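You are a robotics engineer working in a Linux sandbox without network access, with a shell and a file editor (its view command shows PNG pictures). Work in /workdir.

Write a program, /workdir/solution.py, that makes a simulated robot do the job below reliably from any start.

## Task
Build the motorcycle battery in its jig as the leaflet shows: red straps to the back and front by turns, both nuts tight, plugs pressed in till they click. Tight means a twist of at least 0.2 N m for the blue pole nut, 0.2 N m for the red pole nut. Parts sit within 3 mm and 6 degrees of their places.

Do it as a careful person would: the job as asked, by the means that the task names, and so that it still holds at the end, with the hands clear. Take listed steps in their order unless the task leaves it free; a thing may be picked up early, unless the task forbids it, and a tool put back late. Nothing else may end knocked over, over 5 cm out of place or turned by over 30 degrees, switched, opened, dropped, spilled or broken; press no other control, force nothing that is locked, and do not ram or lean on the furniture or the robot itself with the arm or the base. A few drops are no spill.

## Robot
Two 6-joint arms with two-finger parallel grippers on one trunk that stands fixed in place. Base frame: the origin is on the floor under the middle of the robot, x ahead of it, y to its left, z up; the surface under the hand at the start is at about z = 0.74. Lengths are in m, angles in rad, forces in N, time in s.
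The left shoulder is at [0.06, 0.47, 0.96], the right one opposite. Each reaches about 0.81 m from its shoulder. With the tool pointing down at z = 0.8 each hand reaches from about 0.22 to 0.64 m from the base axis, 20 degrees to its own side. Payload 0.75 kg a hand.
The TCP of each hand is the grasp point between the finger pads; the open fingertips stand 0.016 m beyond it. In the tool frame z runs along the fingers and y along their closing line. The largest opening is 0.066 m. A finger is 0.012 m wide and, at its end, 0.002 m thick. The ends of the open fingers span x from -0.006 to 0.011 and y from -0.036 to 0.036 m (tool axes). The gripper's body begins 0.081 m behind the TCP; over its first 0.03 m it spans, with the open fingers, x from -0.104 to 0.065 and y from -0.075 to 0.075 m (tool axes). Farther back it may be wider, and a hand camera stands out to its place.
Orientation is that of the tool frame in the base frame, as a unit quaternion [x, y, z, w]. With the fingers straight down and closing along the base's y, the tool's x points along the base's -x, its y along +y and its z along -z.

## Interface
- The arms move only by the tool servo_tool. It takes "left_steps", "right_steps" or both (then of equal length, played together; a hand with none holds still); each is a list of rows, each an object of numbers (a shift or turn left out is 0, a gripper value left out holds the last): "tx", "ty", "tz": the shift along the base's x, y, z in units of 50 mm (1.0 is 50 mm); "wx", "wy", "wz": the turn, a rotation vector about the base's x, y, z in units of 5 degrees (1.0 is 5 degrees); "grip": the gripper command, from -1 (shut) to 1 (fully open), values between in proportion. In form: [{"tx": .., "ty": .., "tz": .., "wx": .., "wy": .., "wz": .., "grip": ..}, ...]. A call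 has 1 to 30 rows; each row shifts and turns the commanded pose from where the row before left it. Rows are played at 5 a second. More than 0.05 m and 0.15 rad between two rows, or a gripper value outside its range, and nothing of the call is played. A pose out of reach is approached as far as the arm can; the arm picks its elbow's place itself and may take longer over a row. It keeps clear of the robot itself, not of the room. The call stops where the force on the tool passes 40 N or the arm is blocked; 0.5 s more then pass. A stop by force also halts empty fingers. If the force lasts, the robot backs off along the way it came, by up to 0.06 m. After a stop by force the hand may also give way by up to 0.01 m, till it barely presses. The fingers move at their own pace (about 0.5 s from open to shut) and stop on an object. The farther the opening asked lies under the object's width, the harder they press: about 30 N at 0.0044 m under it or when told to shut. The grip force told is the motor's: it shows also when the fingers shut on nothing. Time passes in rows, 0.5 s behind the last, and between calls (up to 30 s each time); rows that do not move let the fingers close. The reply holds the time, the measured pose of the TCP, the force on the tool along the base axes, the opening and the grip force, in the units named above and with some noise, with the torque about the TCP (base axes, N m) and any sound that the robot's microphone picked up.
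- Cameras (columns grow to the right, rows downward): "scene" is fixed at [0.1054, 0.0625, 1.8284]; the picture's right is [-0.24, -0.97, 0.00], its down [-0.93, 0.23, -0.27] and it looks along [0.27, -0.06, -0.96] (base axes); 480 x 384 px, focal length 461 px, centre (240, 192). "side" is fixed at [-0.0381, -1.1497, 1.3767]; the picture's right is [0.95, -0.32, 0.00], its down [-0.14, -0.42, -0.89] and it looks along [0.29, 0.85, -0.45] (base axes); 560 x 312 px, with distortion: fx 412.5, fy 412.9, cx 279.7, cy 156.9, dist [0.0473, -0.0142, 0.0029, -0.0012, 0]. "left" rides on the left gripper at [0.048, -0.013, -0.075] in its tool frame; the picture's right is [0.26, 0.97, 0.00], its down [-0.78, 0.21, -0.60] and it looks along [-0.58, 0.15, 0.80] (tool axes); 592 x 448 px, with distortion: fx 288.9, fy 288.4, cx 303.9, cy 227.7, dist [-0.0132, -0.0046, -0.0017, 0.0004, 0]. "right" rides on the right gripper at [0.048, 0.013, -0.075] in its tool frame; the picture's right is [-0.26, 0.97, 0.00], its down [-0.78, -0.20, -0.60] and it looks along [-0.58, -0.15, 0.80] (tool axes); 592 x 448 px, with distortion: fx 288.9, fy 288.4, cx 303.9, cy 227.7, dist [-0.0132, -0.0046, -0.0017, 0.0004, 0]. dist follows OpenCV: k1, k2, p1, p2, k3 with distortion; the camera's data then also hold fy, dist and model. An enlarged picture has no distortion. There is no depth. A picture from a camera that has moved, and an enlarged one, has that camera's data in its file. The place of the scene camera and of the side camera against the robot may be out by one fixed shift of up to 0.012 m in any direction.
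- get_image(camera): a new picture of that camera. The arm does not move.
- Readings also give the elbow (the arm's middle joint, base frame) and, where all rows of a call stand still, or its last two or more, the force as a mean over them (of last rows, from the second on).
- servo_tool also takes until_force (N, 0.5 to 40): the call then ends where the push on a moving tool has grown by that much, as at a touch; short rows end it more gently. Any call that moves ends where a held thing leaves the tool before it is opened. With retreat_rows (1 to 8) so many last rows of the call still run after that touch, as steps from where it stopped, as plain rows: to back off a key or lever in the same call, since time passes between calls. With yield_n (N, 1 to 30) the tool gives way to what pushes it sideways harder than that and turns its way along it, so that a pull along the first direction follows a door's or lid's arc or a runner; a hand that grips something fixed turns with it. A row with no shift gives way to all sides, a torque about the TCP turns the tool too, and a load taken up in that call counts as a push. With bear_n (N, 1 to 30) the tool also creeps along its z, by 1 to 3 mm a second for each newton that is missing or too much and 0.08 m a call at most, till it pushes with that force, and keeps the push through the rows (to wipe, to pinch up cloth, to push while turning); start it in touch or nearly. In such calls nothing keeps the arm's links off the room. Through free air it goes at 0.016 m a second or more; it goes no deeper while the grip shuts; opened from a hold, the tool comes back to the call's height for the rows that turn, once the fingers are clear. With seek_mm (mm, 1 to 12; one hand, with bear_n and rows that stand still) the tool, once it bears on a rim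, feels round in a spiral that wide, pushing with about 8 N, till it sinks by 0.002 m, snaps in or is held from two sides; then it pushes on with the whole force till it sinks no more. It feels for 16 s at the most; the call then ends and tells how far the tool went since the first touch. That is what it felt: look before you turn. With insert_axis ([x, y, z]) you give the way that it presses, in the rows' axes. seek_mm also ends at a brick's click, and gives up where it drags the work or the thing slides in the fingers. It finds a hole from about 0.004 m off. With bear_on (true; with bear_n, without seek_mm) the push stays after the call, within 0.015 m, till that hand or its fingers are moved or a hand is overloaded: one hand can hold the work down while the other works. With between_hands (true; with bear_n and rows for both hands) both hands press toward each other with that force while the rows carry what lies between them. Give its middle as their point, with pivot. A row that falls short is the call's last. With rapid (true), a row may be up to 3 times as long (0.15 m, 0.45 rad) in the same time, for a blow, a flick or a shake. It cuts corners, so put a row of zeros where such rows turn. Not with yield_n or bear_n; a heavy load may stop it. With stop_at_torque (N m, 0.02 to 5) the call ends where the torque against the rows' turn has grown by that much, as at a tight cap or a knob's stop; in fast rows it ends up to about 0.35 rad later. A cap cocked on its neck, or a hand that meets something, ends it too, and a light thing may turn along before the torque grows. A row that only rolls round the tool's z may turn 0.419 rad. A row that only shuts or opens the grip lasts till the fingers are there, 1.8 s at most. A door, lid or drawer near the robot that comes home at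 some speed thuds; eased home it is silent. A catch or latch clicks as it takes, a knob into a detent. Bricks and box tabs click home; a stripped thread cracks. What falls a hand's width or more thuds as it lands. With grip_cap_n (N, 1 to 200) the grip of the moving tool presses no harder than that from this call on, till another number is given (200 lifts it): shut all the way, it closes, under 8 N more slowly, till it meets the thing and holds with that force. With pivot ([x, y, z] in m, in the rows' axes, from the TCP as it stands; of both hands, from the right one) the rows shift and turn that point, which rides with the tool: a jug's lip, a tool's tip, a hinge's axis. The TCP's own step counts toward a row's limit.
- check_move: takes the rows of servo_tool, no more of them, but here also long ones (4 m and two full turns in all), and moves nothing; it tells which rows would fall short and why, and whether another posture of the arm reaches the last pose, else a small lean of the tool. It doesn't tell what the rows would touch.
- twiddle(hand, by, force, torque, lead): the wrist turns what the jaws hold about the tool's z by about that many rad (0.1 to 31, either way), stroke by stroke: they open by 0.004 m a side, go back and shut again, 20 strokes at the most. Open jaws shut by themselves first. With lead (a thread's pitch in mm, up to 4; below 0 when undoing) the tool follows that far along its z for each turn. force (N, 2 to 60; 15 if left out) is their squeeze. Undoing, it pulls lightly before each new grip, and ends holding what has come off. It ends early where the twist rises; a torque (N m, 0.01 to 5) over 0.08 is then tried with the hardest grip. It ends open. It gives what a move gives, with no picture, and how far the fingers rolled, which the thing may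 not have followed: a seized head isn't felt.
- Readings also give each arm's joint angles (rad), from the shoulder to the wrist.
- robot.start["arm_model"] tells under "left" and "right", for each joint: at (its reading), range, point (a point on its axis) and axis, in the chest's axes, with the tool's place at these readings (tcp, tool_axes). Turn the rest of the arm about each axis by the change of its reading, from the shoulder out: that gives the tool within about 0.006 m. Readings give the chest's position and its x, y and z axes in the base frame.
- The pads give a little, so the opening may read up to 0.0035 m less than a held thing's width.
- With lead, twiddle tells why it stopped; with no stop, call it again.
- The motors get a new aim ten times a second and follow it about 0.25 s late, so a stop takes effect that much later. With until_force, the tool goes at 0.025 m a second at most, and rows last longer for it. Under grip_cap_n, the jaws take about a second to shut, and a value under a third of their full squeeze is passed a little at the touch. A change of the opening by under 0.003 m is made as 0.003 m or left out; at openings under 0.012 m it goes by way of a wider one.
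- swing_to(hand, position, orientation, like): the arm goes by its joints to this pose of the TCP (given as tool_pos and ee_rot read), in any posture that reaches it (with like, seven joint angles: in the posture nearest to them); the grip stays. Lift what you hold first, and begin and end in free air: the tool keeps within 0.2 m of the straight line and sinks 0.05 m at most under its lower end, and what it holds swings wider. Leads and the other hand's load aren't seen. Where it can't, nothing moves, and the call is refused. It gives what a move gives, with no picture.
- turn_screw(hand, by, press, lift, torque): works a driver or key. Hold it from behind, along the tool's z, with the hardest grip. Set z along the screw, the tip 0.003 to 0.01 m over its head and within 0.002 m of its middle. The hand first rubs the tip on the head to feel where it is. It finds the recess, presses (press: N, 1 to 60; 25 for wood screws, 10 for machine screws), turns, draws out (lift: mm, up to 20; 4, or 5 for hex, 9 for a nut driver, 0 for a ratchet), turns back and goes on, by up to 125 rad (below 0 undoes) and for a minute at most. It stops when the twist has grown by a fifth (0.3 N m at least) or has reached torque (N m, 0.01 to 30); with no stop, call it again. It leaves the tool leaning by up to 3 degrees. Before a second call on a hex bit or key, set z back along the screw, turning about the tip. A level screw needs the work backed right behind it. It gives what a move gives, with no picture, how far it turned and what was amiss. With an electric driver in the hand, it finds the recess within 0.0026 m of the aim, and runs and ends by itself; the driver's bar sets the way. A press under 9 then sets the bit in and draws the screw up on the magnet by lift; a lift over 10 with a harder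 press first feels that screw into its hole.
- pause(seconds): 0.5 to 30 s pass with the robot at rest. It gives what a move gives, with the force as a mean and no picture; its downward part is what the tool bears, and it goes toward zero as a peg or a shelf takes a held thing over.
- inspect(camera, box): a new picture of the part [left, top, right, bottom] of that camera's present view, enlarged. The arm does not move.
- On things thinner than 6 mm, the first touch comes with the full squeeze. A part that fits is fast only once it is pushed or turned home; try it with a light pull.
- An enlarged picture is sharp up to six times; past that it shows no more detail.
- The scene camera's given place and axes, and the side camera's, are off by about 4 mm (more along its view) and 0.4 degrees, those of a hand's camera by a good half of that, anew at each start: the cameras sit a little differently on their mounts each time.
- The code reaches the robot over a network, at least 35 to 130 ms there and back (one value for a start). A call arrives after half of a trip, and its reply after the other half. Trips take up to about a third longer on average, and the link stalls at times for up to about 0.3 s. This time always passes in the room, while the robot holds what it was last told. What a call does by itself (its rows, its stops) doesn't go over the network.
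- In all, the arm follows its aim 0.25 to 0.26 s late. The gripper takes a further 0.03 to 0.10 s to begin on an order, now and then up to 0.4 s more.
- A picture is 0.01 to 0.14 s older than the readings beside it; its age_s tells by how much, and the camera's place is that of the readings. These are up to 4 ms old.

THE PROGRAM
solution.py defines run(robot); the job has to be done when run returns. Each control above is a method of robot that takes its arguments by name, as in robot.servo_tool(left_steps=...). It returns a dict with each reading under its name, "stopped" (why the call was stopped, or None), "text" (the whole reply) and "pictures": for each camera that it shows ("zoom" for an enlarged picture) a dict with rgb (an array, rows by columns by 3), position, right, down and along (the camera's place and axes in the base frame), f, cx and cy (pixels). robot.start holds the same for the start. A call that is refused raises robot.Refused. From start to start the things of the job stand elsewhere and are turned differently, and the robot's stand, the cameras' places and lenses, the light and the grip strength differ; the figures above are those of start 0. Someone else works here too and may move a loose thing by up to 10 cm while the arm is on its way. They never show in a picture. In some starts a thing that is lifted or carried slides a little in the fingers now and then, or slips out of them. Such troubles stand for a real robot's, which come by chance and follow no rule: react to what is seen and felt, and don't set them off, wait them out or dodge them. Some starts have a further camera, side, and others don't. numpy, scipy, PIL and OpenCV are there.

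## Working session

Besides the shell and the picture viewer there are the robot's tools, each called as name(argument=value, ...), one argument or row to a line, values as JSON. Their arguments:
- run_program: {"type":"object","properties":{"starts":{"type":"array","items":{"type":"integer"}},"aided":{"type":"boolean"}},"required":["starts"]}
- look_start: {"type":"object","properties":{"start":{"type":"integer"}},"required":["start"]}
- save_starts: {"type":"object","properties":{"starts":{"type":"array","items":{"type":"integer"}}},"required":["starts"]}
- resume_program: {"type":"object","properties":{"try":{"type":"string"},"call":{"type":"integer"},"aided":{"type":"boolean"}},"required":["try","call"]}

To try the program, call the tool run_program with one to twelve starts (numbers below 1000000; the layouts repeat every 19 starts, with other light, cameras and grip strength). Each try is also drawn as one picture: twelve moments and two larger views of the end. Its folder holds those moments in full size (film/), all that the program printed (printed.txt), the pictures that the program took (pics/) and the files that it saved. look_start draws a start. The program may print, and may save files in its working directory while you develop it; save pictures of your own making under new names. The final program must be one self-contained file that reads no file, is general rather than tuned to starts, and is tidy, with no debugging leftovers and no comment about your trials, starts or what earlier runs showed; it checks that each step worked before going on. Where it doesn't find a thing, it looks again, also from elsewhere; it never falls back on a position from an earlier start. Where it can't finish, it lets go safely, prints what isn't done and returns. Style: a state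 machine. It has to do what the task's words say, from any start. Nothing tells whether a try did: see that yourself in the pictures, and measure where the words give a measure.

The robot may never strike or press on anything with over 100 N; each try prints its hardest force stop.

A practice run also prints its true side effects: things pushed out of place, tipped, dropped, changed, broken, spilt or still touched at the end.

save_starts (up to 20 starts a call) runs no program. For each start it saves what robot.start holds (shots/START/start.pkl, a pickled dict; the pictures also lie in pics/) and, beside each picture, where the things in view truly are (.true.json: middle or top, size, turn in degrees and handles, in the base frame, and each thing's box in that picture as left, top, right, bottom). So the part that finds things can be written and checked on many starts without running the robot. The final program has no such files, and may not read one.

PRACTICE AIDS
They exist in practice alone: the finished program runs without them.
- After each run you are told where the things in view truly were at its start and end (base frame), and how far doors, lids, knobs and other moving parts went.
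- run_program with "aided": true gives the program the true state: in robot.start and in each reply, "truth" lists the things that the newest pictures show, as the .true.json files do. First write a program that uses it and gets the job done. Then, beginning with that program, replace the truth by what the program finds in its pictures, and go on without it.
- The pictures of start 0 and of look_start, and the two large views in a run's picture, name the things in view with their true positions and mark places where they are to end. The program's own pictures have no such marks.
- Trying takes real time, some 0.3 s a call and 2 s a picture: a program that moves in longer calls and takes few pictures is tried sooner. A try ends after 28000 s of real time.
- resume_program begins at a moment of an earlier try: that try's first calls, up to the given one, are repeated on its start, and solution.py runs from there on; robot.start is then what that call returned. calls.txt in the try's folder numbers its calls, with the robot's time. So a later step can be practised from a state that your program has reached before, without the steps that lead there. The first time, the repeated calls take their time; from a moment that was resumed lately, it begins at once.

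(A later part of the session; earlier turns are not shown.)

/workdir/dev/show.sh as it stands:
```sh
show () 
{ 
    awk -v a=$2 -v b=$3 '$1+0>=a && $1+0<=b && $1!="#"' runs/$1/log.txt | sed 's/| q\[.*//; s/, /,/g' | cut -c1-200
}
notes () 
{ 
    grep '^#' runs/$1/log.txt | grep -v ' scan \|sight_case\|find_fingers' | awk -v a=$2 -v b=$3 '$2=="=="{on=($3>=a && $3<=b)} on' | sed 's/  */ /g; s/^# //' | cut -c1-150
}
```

```bash
cd /workdir && . dev/show.sh; notes 034_start46 310 427 | grep -v '^== .*CHOOSE' | cut -c1-130; show 034_start46 333 345 | cut -c1-150
```

```text
move left lean 0 cost 0.9 False tilt 89 [0.4463 0.0788 0.7473] [0.4801 0.0593 0.7473]
== 310 PUSH plate group in cell 4 1226s cpu 351 237MB
reach_down True [-0.6 1.5 -2.1]
SETBACK the part had to be pushed from where it lay
== 323 SURVEY plate group in cell 4 1244s cpu 351 237MB
missing {}
move right lean 14 cost 11.3 False tilt 90 [0.4654 0.0706 0.748 ] [ 0.404 -0.036 0.74 ]
== 325 PICK plate group in cell 4 1274s cpu 364 237MB
142 pick plate group 0.61 49 [ 2.1 -1.9 -0.3 -0.7 0.1 0.3] true [0.459, 0.016, 0.749] tilt 90 off [-1. -0. -1.]
143 pick plate group 0.64 55 [ 2. -2.3 -0.3 -1.1 0.3 0.2] true [0.459, 0.016, 0.749] tilt 90 off [-1. -1. -0.]
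reach_down True [-0.1 -0.3 3. ]
SETBACK the fingers missed the part
move right lean -10 cost 11.6 False tilt 89 [0.4674 0.0688 0.7477] [ 0.404 -0.036 0.74 ]
== 345 PICK plate group in cell 4 1305s cpu 367 237MB
144 pick plate group 0.66 38 [ 1.1 -2.1 0.2 -0. -0.1 -1.5] true [0.458, 0.016, 0.749] tilt 90 off [ 0. -2. -1.]
145 pick plate group 0.67 40 [ 1. -1.9 1.6 0.4 -2.5 -1.3] true [0.458, 0.016, 0.749] tilt 90 off [ 0. -2. 0.]
reach_down True [1.1 0.6 3.4]
SETBACK the fingers missed the part
move right lean -20 cost 11.9 False tilt 89 [0.4685 0.0667 0.7479] [ 0.404 -0.036 0.74 ]
== 367 PICK plate group in cell 4 1330s cpu 371 237MB
146 pick plate group 0.71 51 [-0.3 -0.6 -0.1 -0. 0. -0.4] true [0.457, 0.015, 0.749] tilt 90 off [ 1. -2. -1.]
147 pick plate group 0.74 54 [-0.4 -0.6 -0.5 -0. 1.2 -0.4] true [0.457, 0.015, 0.749] tilt 90 off [ 0. -2. -1.]
reach_down False [ 1.9 -0.4 4.3]
SETBACK the fingers missed the part
move right lean 5 cost 11.9 False tilt 89 [0.4682 0.0661 0.7477] [ 0.404 -0.036 0.74 ]
== 383 PICK plate group in cell 4 1351s cpu 374 237MB
148 pick plate group 0.63 52 [-0.2 3.4 -0.2 -0.2 0. -0.6] true [0.457, 0.017, 0.749] tilt 90 off [-0. -0. -1.]
149 pick plate group 0.64 53 [-0.2 3.3 -0.2 -0.4 -0.2 -0.6] true [0.457, 0.017, 0.749] tilt 90 off [-0. -0. -1.]
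reach_down False [0.4 1.9 6.5]
SETBACK the fingers missed the part
move right lean 25 cost 12.0 False tilt 89 [0.468 0.0695 0.7476] [ 0.404 -0.036 0.74 ]
== 399 PICK plate group in cell 4 1370s cpu 377 237MB
150 pick plate group 0.60 47 [-0.2 3.3 0.5 -0. -0.1 -0.7] true [0.457, 0.02, 0.749] tilt 90 off [-1. 0. -0.]
151 pick plate group 0.60 47 [-0.2 3.2 0.6 -0.1 -0.3 -0.8] true [0.457, 0.02, 0.749] tilt 90 off [-1. 0. -0.]
reach_down True [ 0.9 1.6 -0.6]
152 inspect_hold plate group 0.66 52 [ 3.4 12.4 0.7 7.4 -1.9 -0.2] true [0.463, 0.074, 0.794] tilt 10 off [-1. 1. 0.]
== 419 SET_DOWN plate group in cell 4 1385s cpu 378 252MB
153 inspect_hold plate group 0.69 57 [ 0. 0.2 -0.4 0.1 0.1 0. ] true [0.405, -0.035, 0.839] tilt 1 off [ 1. -0. -1.]
move left lean 29 cost 3.1 True tilt 0 [ 0.4038 -0.0411 0.74 ] [0.5595 0.1278 0.7503]
== 427 PICK plate group in cell 4 1392s cpu 378 252MB
154 pick plate group 0.49 22 [-1.9 0.6 -0.8 -0.1 -0.5 -0.1] true [0.403, -0.041, 0.794] tilt 0 off [-2. 1. -1.]
155 pick plate group 0.53 26 [-0.8 1. -0.7 0.1 -1.2 0.2] true [0.403, -0.041, 0.794] tilt 0 off [-1. 1. -1.]
reach_down True [-0.2 1.3 -1.6]
333 774 r until_f=6 5x[-3.2,-2.2,-16.0,-0.3,0.6,0.2] | [453.4,-31.0,762.0] F[1.1,1.5,0.6] T0.0 o61.2 | stopped in row 5: force 
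334 775 r until_f=7 2x[-2.8,-4.5,-13.9,-1.1,0.6,0.1] | [451.6,-32.9,762.2] F[0.0,-0.4,4.7] T0.02 o61.2 |  
335 776 r until_f=6 4x[2.4,3.7,-0.5,0.7,-0.4,0.0] | [452.4,-32.3,761.6] F[-1.0,-2.0,6.4] T-0.13 o60.8 | stopped in row 4: force 
336 778 r until_f=7 4x[1.0,0.2,-14.0,0.0,-0.3,-0.0] | [452.6,-32.0,761.3] F[-3.6,-3.9,7.6] T-0.18 o60.8 | stopped in row 4: force 
337 780 r until_f=8 3x[-1.0,-4.3,-17.9,-0.4,0.7,-0.2] | [453.5,-31.1,761.0] F[-4.4,-2.9,7.3] T-0.13 o60.8 | stopped in row 3: force 
338 782 r until_f=6 5x[-0.3,-0.8,-17.5,-0.5,0.2,0.5] | [454.4,-31.5,760.1] F[0.0,0.4,3.2] T0.05 o61.2 | stopped in row 5: force 
339 783 r until_f=7 4x[0.2,-2.0,-16.5,-0.1,0.6,-0.5] | [454.7,-31.2,759.9] F[-1.4,-1.2,5.6] T-0.08 o61.2 | stopped in row 4: force 
340 784 r  2x[-2.7,-3.5,-2.9,-0.9,0.5,0.4] | [453.3,-32.8,760.3] F[1.8,1.9,3.2] T0.07 o61.6 |  
341 790 r grip_ca=5 g-1.00 | [454.1,-34.3,760.7] F[1.9,1.2,2.6] T0.03 o56.5 |  
342 791 r grip_ca=5 g-1.00 | [454.1,-34.3,760.8] F[1.5,0.8,1.8] T0.01 o56.5 |  
343 792 r grip_ca=5 g-1.00 | [454.1,-34.3,760.8] F[1.4,1.8,1.1] T0.0 o56.5 |  
344 792 r  g0.87 | [453.4,-34.3,760.3] F[1.1,1.9,3.2] T-0.01 o61.2 |  
345 794 r  6x[2.3,1.3,50.6,0.5,-0.7,-0.5] | [450.9,-37.7,793.1] F[1.8,1.7,-1.3] T-0.01 o61.6 |  
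```

```bash
cd /workdir; wc -l src/*; cat dev/build.sh; cat src/s3_vision.py
```

```text
   164 src/s1_geometry.py
   243 src/s2_arm.py
   264 src/s3_vision.py
   259 src/s4_models.py
   238 src/s5_look.py
   394 src/s6_plan.py
   289 src/s7_skills.py
   345 src/s8_job.py
  2196 total
#!/bin/bash
cd /workdir; cat src/s[0-9]*.py > solution.py; for f in "$@"; do cat dev/$f >> solution.py; done; python3 -m py_compile solution.py && wc -l solution.py

# ---------------------------------------------------------------- matching shapes to pictures

ANY, BRIGHT, DARK, RED, BLUE, YELLOW, GREEN, NOT_GREEN, NOT_BLUE = range(9)

PAD = 80

# score: the share of a shape's edges that is found; evidence also grows with their number.
Fit = namedtuple('Fit', 'pose score evidence information')


def channels(rgb):
    """What is higher inside an edge of each kind than outside it."""
    r, g, b = rgb[..., 0], rgb[..., 1], rgb[..., 2]
    total = r + g + b + 0.2
    light = 0.35 * np.log(total)
    green = (2 * g - r - b) / total
    blue = (b - r) / total
    return np.stack([light, light, -light, (r - np.maximum(g, b)) / total, blue,
                     1.3 * (0.65 * r + 0.35 * g - b) / total, green, -green, -blue], -1)


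class Shape:
    """Points on the edges of a thing, and the solids with which it hides them.

    A row holds a point, the edge's direction, the way into the thing, the kind of edge and
    two face normals: the edge shows where just one of those faces is turned to the eye.
    A round thing has a spin: how far it may have to be turned about its axis to fit.
    """

    def __init__(self, *placed):
        self.rows = np.zeros((0, 16))
        self.solids = []
        self.spin = None
        for shape, pose in placed:
            rows = shape.rows.copy()
            rows[:, :3] = apply(pose, rows[:, :3])
            for k in (3, 6, 10, 13):
                rows[:, k:k + 3] = rows[:, k:k + 3] @ pose[:3, :3].T
            self.rows = np.r_[self.rows, rows]
            self.solids += [(solid, back @ inverse(pose)) for solid, back in shape.solids]

    def add(self, solid):
        self.solids.append((solid, np.eye(4)))

    def line(self, a, b, inward, kind, count, faces=(UP, -UP)):
        a, b = np.array(a, float), np.array(b, float)
        t = (np.arange(count)[:, None] + 1) / (count + 1)
        rest = np.r_[unit(b - a), inward, kind, faces[0], faces[1]]
        self.rows = np.r_[self.rows, np.c_[a + (b - a) * t, np.tile(rest, (count, 1))]]

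    def rectangle(self, x, y, z, kind, counts):
        for k in (0, 1):
            self.line((x[0], y[k], z), (x[1], y[k], z), (0, 1 - 2 * k, 0), kind, counts[0])
            self.line((x[k], y[0], z), (x[k], y[1], z), (1 - 2 * k, 0, 0), kind, counts[1])

    def circle(self, centre, radius, kind, count=20, axes=np.eye(3)):
        for d in polygon(0, 0, 0, 1, count) @ axes.T:
            along = np.cross(axes[:, 2], d) * MM
            self.line(centre + radius * d - along, centre + radius * d + along, -d, kind, 1)

    def outline(self, layers, kind, around=1, upward=3):
        """The silhouette of a convex body given as polygons, one above the other."""
        layers = np.array(layers)
        ahead = np.roll(layers, -1, 1)
        sides = unit(np.cross(ahead[:-1] - layers[:-1], layers[1:] - layers[:-1]))
        ends = np.broadcast_to(UP, sides[:1].shape)
        faces = np.r_[-ends, sides, ends]
        around = np.broadcast_to(around, layers.shape[1])
        upward = np.broadcast_to(upward, len(sides))
        for i, j in np.ndindex(layers.shape[:2]):
            pair = faces[i, j], faces[i + 1, j]
            self.line(layers[i, j], ahead[i, j], -pair[0] - pair[1], kind, around[j], pair)
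            if i < len(sides):
                pair = sides[i, j - 1], sides[i, j]
                self.line(layers[i, j], layers[i + 1, j], -pair[0] - pair[1], kind, upward[i], pair)

    def body(self, layers, kind, around=1, upward=3):
        self.outline(layers, kind, around, upward)
        self.add(Solid(layers))

    def cloud(self):
        return np.concatenate([apply(inverse(back), solid.cloud()) for solid, back in self.solids])

    def hides(self, points, eye, margin):
        hidden = np.zeros(len(points), bool)
        for solid, back in self.solids:
            hidden |= solid.hides(apply(back, points), apply(back, eye), margin)
        return hidden


class View:
    """One picture, freed of distortion, with its camera's pose in the world."""

    def __init__(self, picture, camera=None):
        self.focal = np.array([picture['f'], picture.get('fy', picture['f'])])
        self.centre = np.array([picture['cx'], picture['cy']]) - 0.5
        rgb = picture['rgb']
        if 'dist' in picture:
            matrix = np.r_[np.c_[np.diag(self.focal), self.centre], [[0, 0, 1]]]
            rgb = cv2.undistort(rgb, matrix, np.array(picture['dist'], float))
        self.image = rgb.astype(np.float32) / 255
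        self.size = np.array(rgb.shape[1::-1])
        self.camera = told_pose(picture) if camera is None else camera
        self.blockers = []
        self.known_slopes = {}

    def pixels(self, points):
        X = apply(inverse(self.camera), points)
        return X[..., :2] / np.maximum(X[..., 2:], 1e-4) * self.focal + self.centre

    def scale(self, point):
        """Pixels to the metre at a point."""
        return self.focal[0] / np.linalg.norm(point - self.camera[:3, 3])

    def on_level(self, pixels, z):
        """Where the rays through these pixels meet the level z."""
        flat = (np.asarray(pixels) - self.centre) / self.focal
        rays = np.concatenate([flat, np.ones_like(flat[..., :1])], -1) @ self.camera[:3, :3].T
        return self.camera[:3, 3] + rays * (z - self.camera[2, 3]) / rays[..., 2:]

    def sees(self, points, border=4):
        u = self.pixels(points)
        seen = ((u > border) & (u < self.size - 1 - border)).all(-1)
        for shape, pose, margin in self.blockers:
            back = inverse(pose)
            seen[seen] = ~shape.hides(apply(back, points[seen]), apply(back, self.camera[:3, 3]), margin)
        return seen

    def showing(self, shape, pose):
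        """Which of the shape's edge points can be seen."""
        eye = apply(inverse(pose), self.camera[:3, 3])
        rows = shape.rows
        toward = unit(eye - rows[:, :3])
        shown = (toward * rows[:, 10:13]).sum(1) * (toward * rows[:, 13:16]).sum(1) < 0
        shown[shown] = self.sees(apply(pose, rows[shown, :3]))
        shown[shown] = ~shape.hides((rows[:, :3] + 0.7 * MM * toward)[shown], eye, -0.2 * MM)
        return shown

    def normals(self, rows, pose):
        u, along, inside = (self.pixels(apply(pose, rows[:, :3] + 1e-4 * d))
                            for d in (0, rows[:, 3:6], rows[:, 6:9]))
        across = unit(along - u)[:, ::-1] * (-1, 1)
        return u, across * np.where((across * (inside - u)).sum(1) < 0, -1, 1)[:, None]

    def match(self, u, across, kinds, reach):
        """For each point the distance to the likeliest edge across it, and that edge's weight."""
        steps = np.arange(-np.ceil(reach) - 4, np.ceil(reach) + 5)
        profile = 0
        for aside in (-1.5, 0, 1.5):
            at = (u + aside * across[:, ::-1] * (-1, 1))[:, None] + across[:, None] * steps[:, None]
            profile += cv2.remap(self.image, np.float32(at), None, cv2.INTER_LINEAR,
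                                 borderMode=cv2.BORDER_REPLICATE) / 3
        slopes = gaussian_filter1d(channels(profile), 0.9, axis=1, order=1, mode='nearest')
        slopes[..., ANY] = np.sqrt(slopes[..., ANY] ** 2 + 0.5 * (slopes[..., [RED, BLUE, GREEN]] ** 2).sum(-1))
        each = np.arange(len(u))
        g = slopes[each, :, kinds]
        peaks = (g >= np.roll(g, 1, 1)) & (g > np.roll(g, -1, 1)) & (g > 0.004) & (np.abs(steps) <= reach + 1)
        merit = peaks * np.sqrt(np.clip(g, 0, 0.06)) * np.exp(-(steps / reach) ** 2)
        best = np.clip(merit.argmax(1), 1, len(steps) - 2)
        a, b, c = (g[each, best + k] for k in (-1, 0, 1))
        distance = steps[best] + np.clip(0.5 * (a - c) / np.minimum(a - 2 * b + c, -1e-9), -1, 1)
        return distance, peaks[each, best] * np.clip(b / 0.02, 0, 1)

    def jacobian(self, rows, pose, across):
        """Pixels across each edge for a twist of the thing in its own axes."""
        T = inverse(self.camera) @ pose
        X = apply(T, rows[:, :3])
        scaled = across * self.focal / X[:, 2:]
        g = np.c_[scaled, -(scaled * X[:, :2]).sum(1) / X[:, 2]] @ T[:3, :3]
        return np.c_[g, np.cross(rows[:, :3], g)]

    def fit(self, shape, expected, covariance, pose):
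        """Pulls the shape onto the picture's edges, beginning at a pose."""
        blur = float(np.clip(self.scale(pose[:3, 3]) / 4000, 1, 2))
        prior = np.linalg.inv(covariance + 1e-12 * np.eye(6))
        if shape.spin is not None:
            prior = block_diag(np.linalg.inv(covariance[:5, :5]), (shape.spin + 1e-4) ** -2)
        for turn, reach in enumerate(blur * np.array([8, 6, 4, 3, 2, 2])):
            if turn in (0, 2):
                rows = shape.rows[self.showing(shape, pose)]
            if len(rows) < 10:
                return Fit(expected, 0.0, -np.inf, np.zeros((6, 6)))
            u, across = self.normals(rows, pose)
            distance, weight = self.match(u, across, rows[:, 9].astype(int), reach)
            J = self.jacobian(rows, pose, across)
            pull = prior @ untwist(inverse(expected) @ pose)
            step = np.zeros(6)
            for width in (reach, reach / 2, max(0.6 * blur, reach / 4)):
                w = 0.3 * weight / (1 + ((distance - J @ step) / width) ** 2) ** 2 / blur ** 2
                information = J.T @ (J * w[:, None])
                step = np.linalg.solve(information + prior, J.T @ (w * distance) - pull)
            pose = pose @ twist(step)
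        hits = weight * np.exp(-((distance - J @ step) / blur) ** 2)
        if shape.spin is not None:
            pose = pose @ frame(R=rot_z(-untwist(inverse(expected) @ pose)[5]))
        return Fit(pose, hits.mean(), (hits - 0.3).sum(), information)

    def slopes(self, cell):
        """The slopes of each channel, down and to the right, in the picture made so many times smaller."""
        if cell not in self.known_slopes:
            small = channels(cv2.GaussianBlur(self.image, (0, 0), max(1.0, 0.7 * cell))[::cell, ::cell])
            self.known_slopes[cell] = [np.pad(g.transpose(2, 0, 1), ((0, 0), (PAD, PAD), (PAD, PAD)))
                                       for g in np.gradient(small, axis=(0, 1))]
        return self.known_slopes[cell]

    def guesses(self, shape, pose, reach, rolls, scales):
        """The merits and poses at which the shape, shifted in the picture by up to reach pixels, meets most edges."""
        rows = shape.rows[self.showing(shape, pose)]
        count = len(rows)
        if count < 10:
            return []
        rows = rows[::count // 300 + 1]
        kinds = rows[:, 9].astype(int)
        u, across = self.normals(rows, pose)
        cell = max(1, round(reach / 16))
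        m = int(reach / cell) + 1
        down, right = (sliding_window_view(g, (2 * m + 1,) * 2, (1, 2)) for g in self.slopes(cell))
        middle = u.mean(0)
        X = apply(inverse(self.camera) @ pose, rows[:, :3].mean(0))
        found = []
        for roll, scale in itertools.product(rolls, scales):
            R = rot_z(roll)[:2, :2]
            x, y = np.round(((u - middle) @ R.T * scale + middle) / cell).astype(int).T + PAD - m
            nx, ny = np.float32(R @ across.T)[..., None, None]
            slope = nx * right[kinds, y, x] + ny * down[kinds, y, x]
            slope[kinds == ANY] = np.abs(slope[kinds == ANY])
            merit = (np.clip(slope, -0.01, 0.03).mean(0) - 0.004) * np.sqrt(count)
            peaks = np.argwhere(merit == cv2.dilate(merit, np.ones((5, 5))))
            for y, x in sorted(peaks, key=lambda peak: -merit[tuple(peak)])[:3]:
                ray = unit(np.r_[X[:2] / X[2] + cell * np.array([x - m, y - m]) / self.focal, 1])
                change = frame(R=rot(np.cross(unit(X), ray))) @ frame(X * (1 / scale - 1), rot(unit(X) * roll))
                found.append((merit[y, x], self.camera @ change @ inverse(self.camera) @ pose))
        return found

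    def search(self, shape, poses, covariance, reach, rolls=(0,), scales=(1,), count=3):
        """The best fit within reach, in metres, of any of some poses."""
        guesses = [(merit, pose, start) for pose in poses for merit, start in
                   self.guesses(shape, pose, reach * self.scale(apply(pose, shape.rows[:, :3].mean(0))), rolls, scales)]
        starts = [guess[1:] for guess in sorted(guesses, key=lambda guess: -guess[0])[:count]]
        return max((self.fit(shape, pose, covariance, start @ frame(R=rot_z(spin)))
                    for pose, start in starts + [(poses[0], poses[0])] for spin in {0, shape.spin or 0}),
                   key=lambda fit: fit.evidence)

    def patches(self, colour, size, known):
        """The middles of patches of a colour that are about so many pixels across, the clearest first.

        What some known clouds of points cover is left out.
        """
        r, g, b = np.moveaxis(self.image, -1, 0)
        tint = {RED: r - np.maximum(g, b) - np.maximum(g - b, 0), GREEN: g - np.maximum(r, b),
                BLUE: b - np.maximum(r, g), YELLOW: np.minimum(r, g) - b - np.abs(r - g) / 2}[colour] / (r + g + b + 0.2)
        for cloud in known:
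            cv2.fillConvexPoly(tint, cv2.convexHull(np.int32(np.clip(self.pixels(cloud), -1, self.size))), 0)
        near = cv2.GaussianBlur(tint, (0, 0), size / 4)
        merit = np.minimum(near, near - cv2.GaussianBlur(tint, (0, 0), size))
        peaks = np.argwhere((merit == cv2.dilate(merit, np.ones((int(size) | 1,) * 2))) & (merit > 0.02))
        return [peak[::-1] for peak in sorted(peaks, key=lambda peak: -merit[tuple(peak)])]


def told_pose(picture):
    u, _, v = np.linalg.svd(np.c_[picture['right'], picture['down'], picture['along']])
    return frame(picture['position'], u @ v)
```

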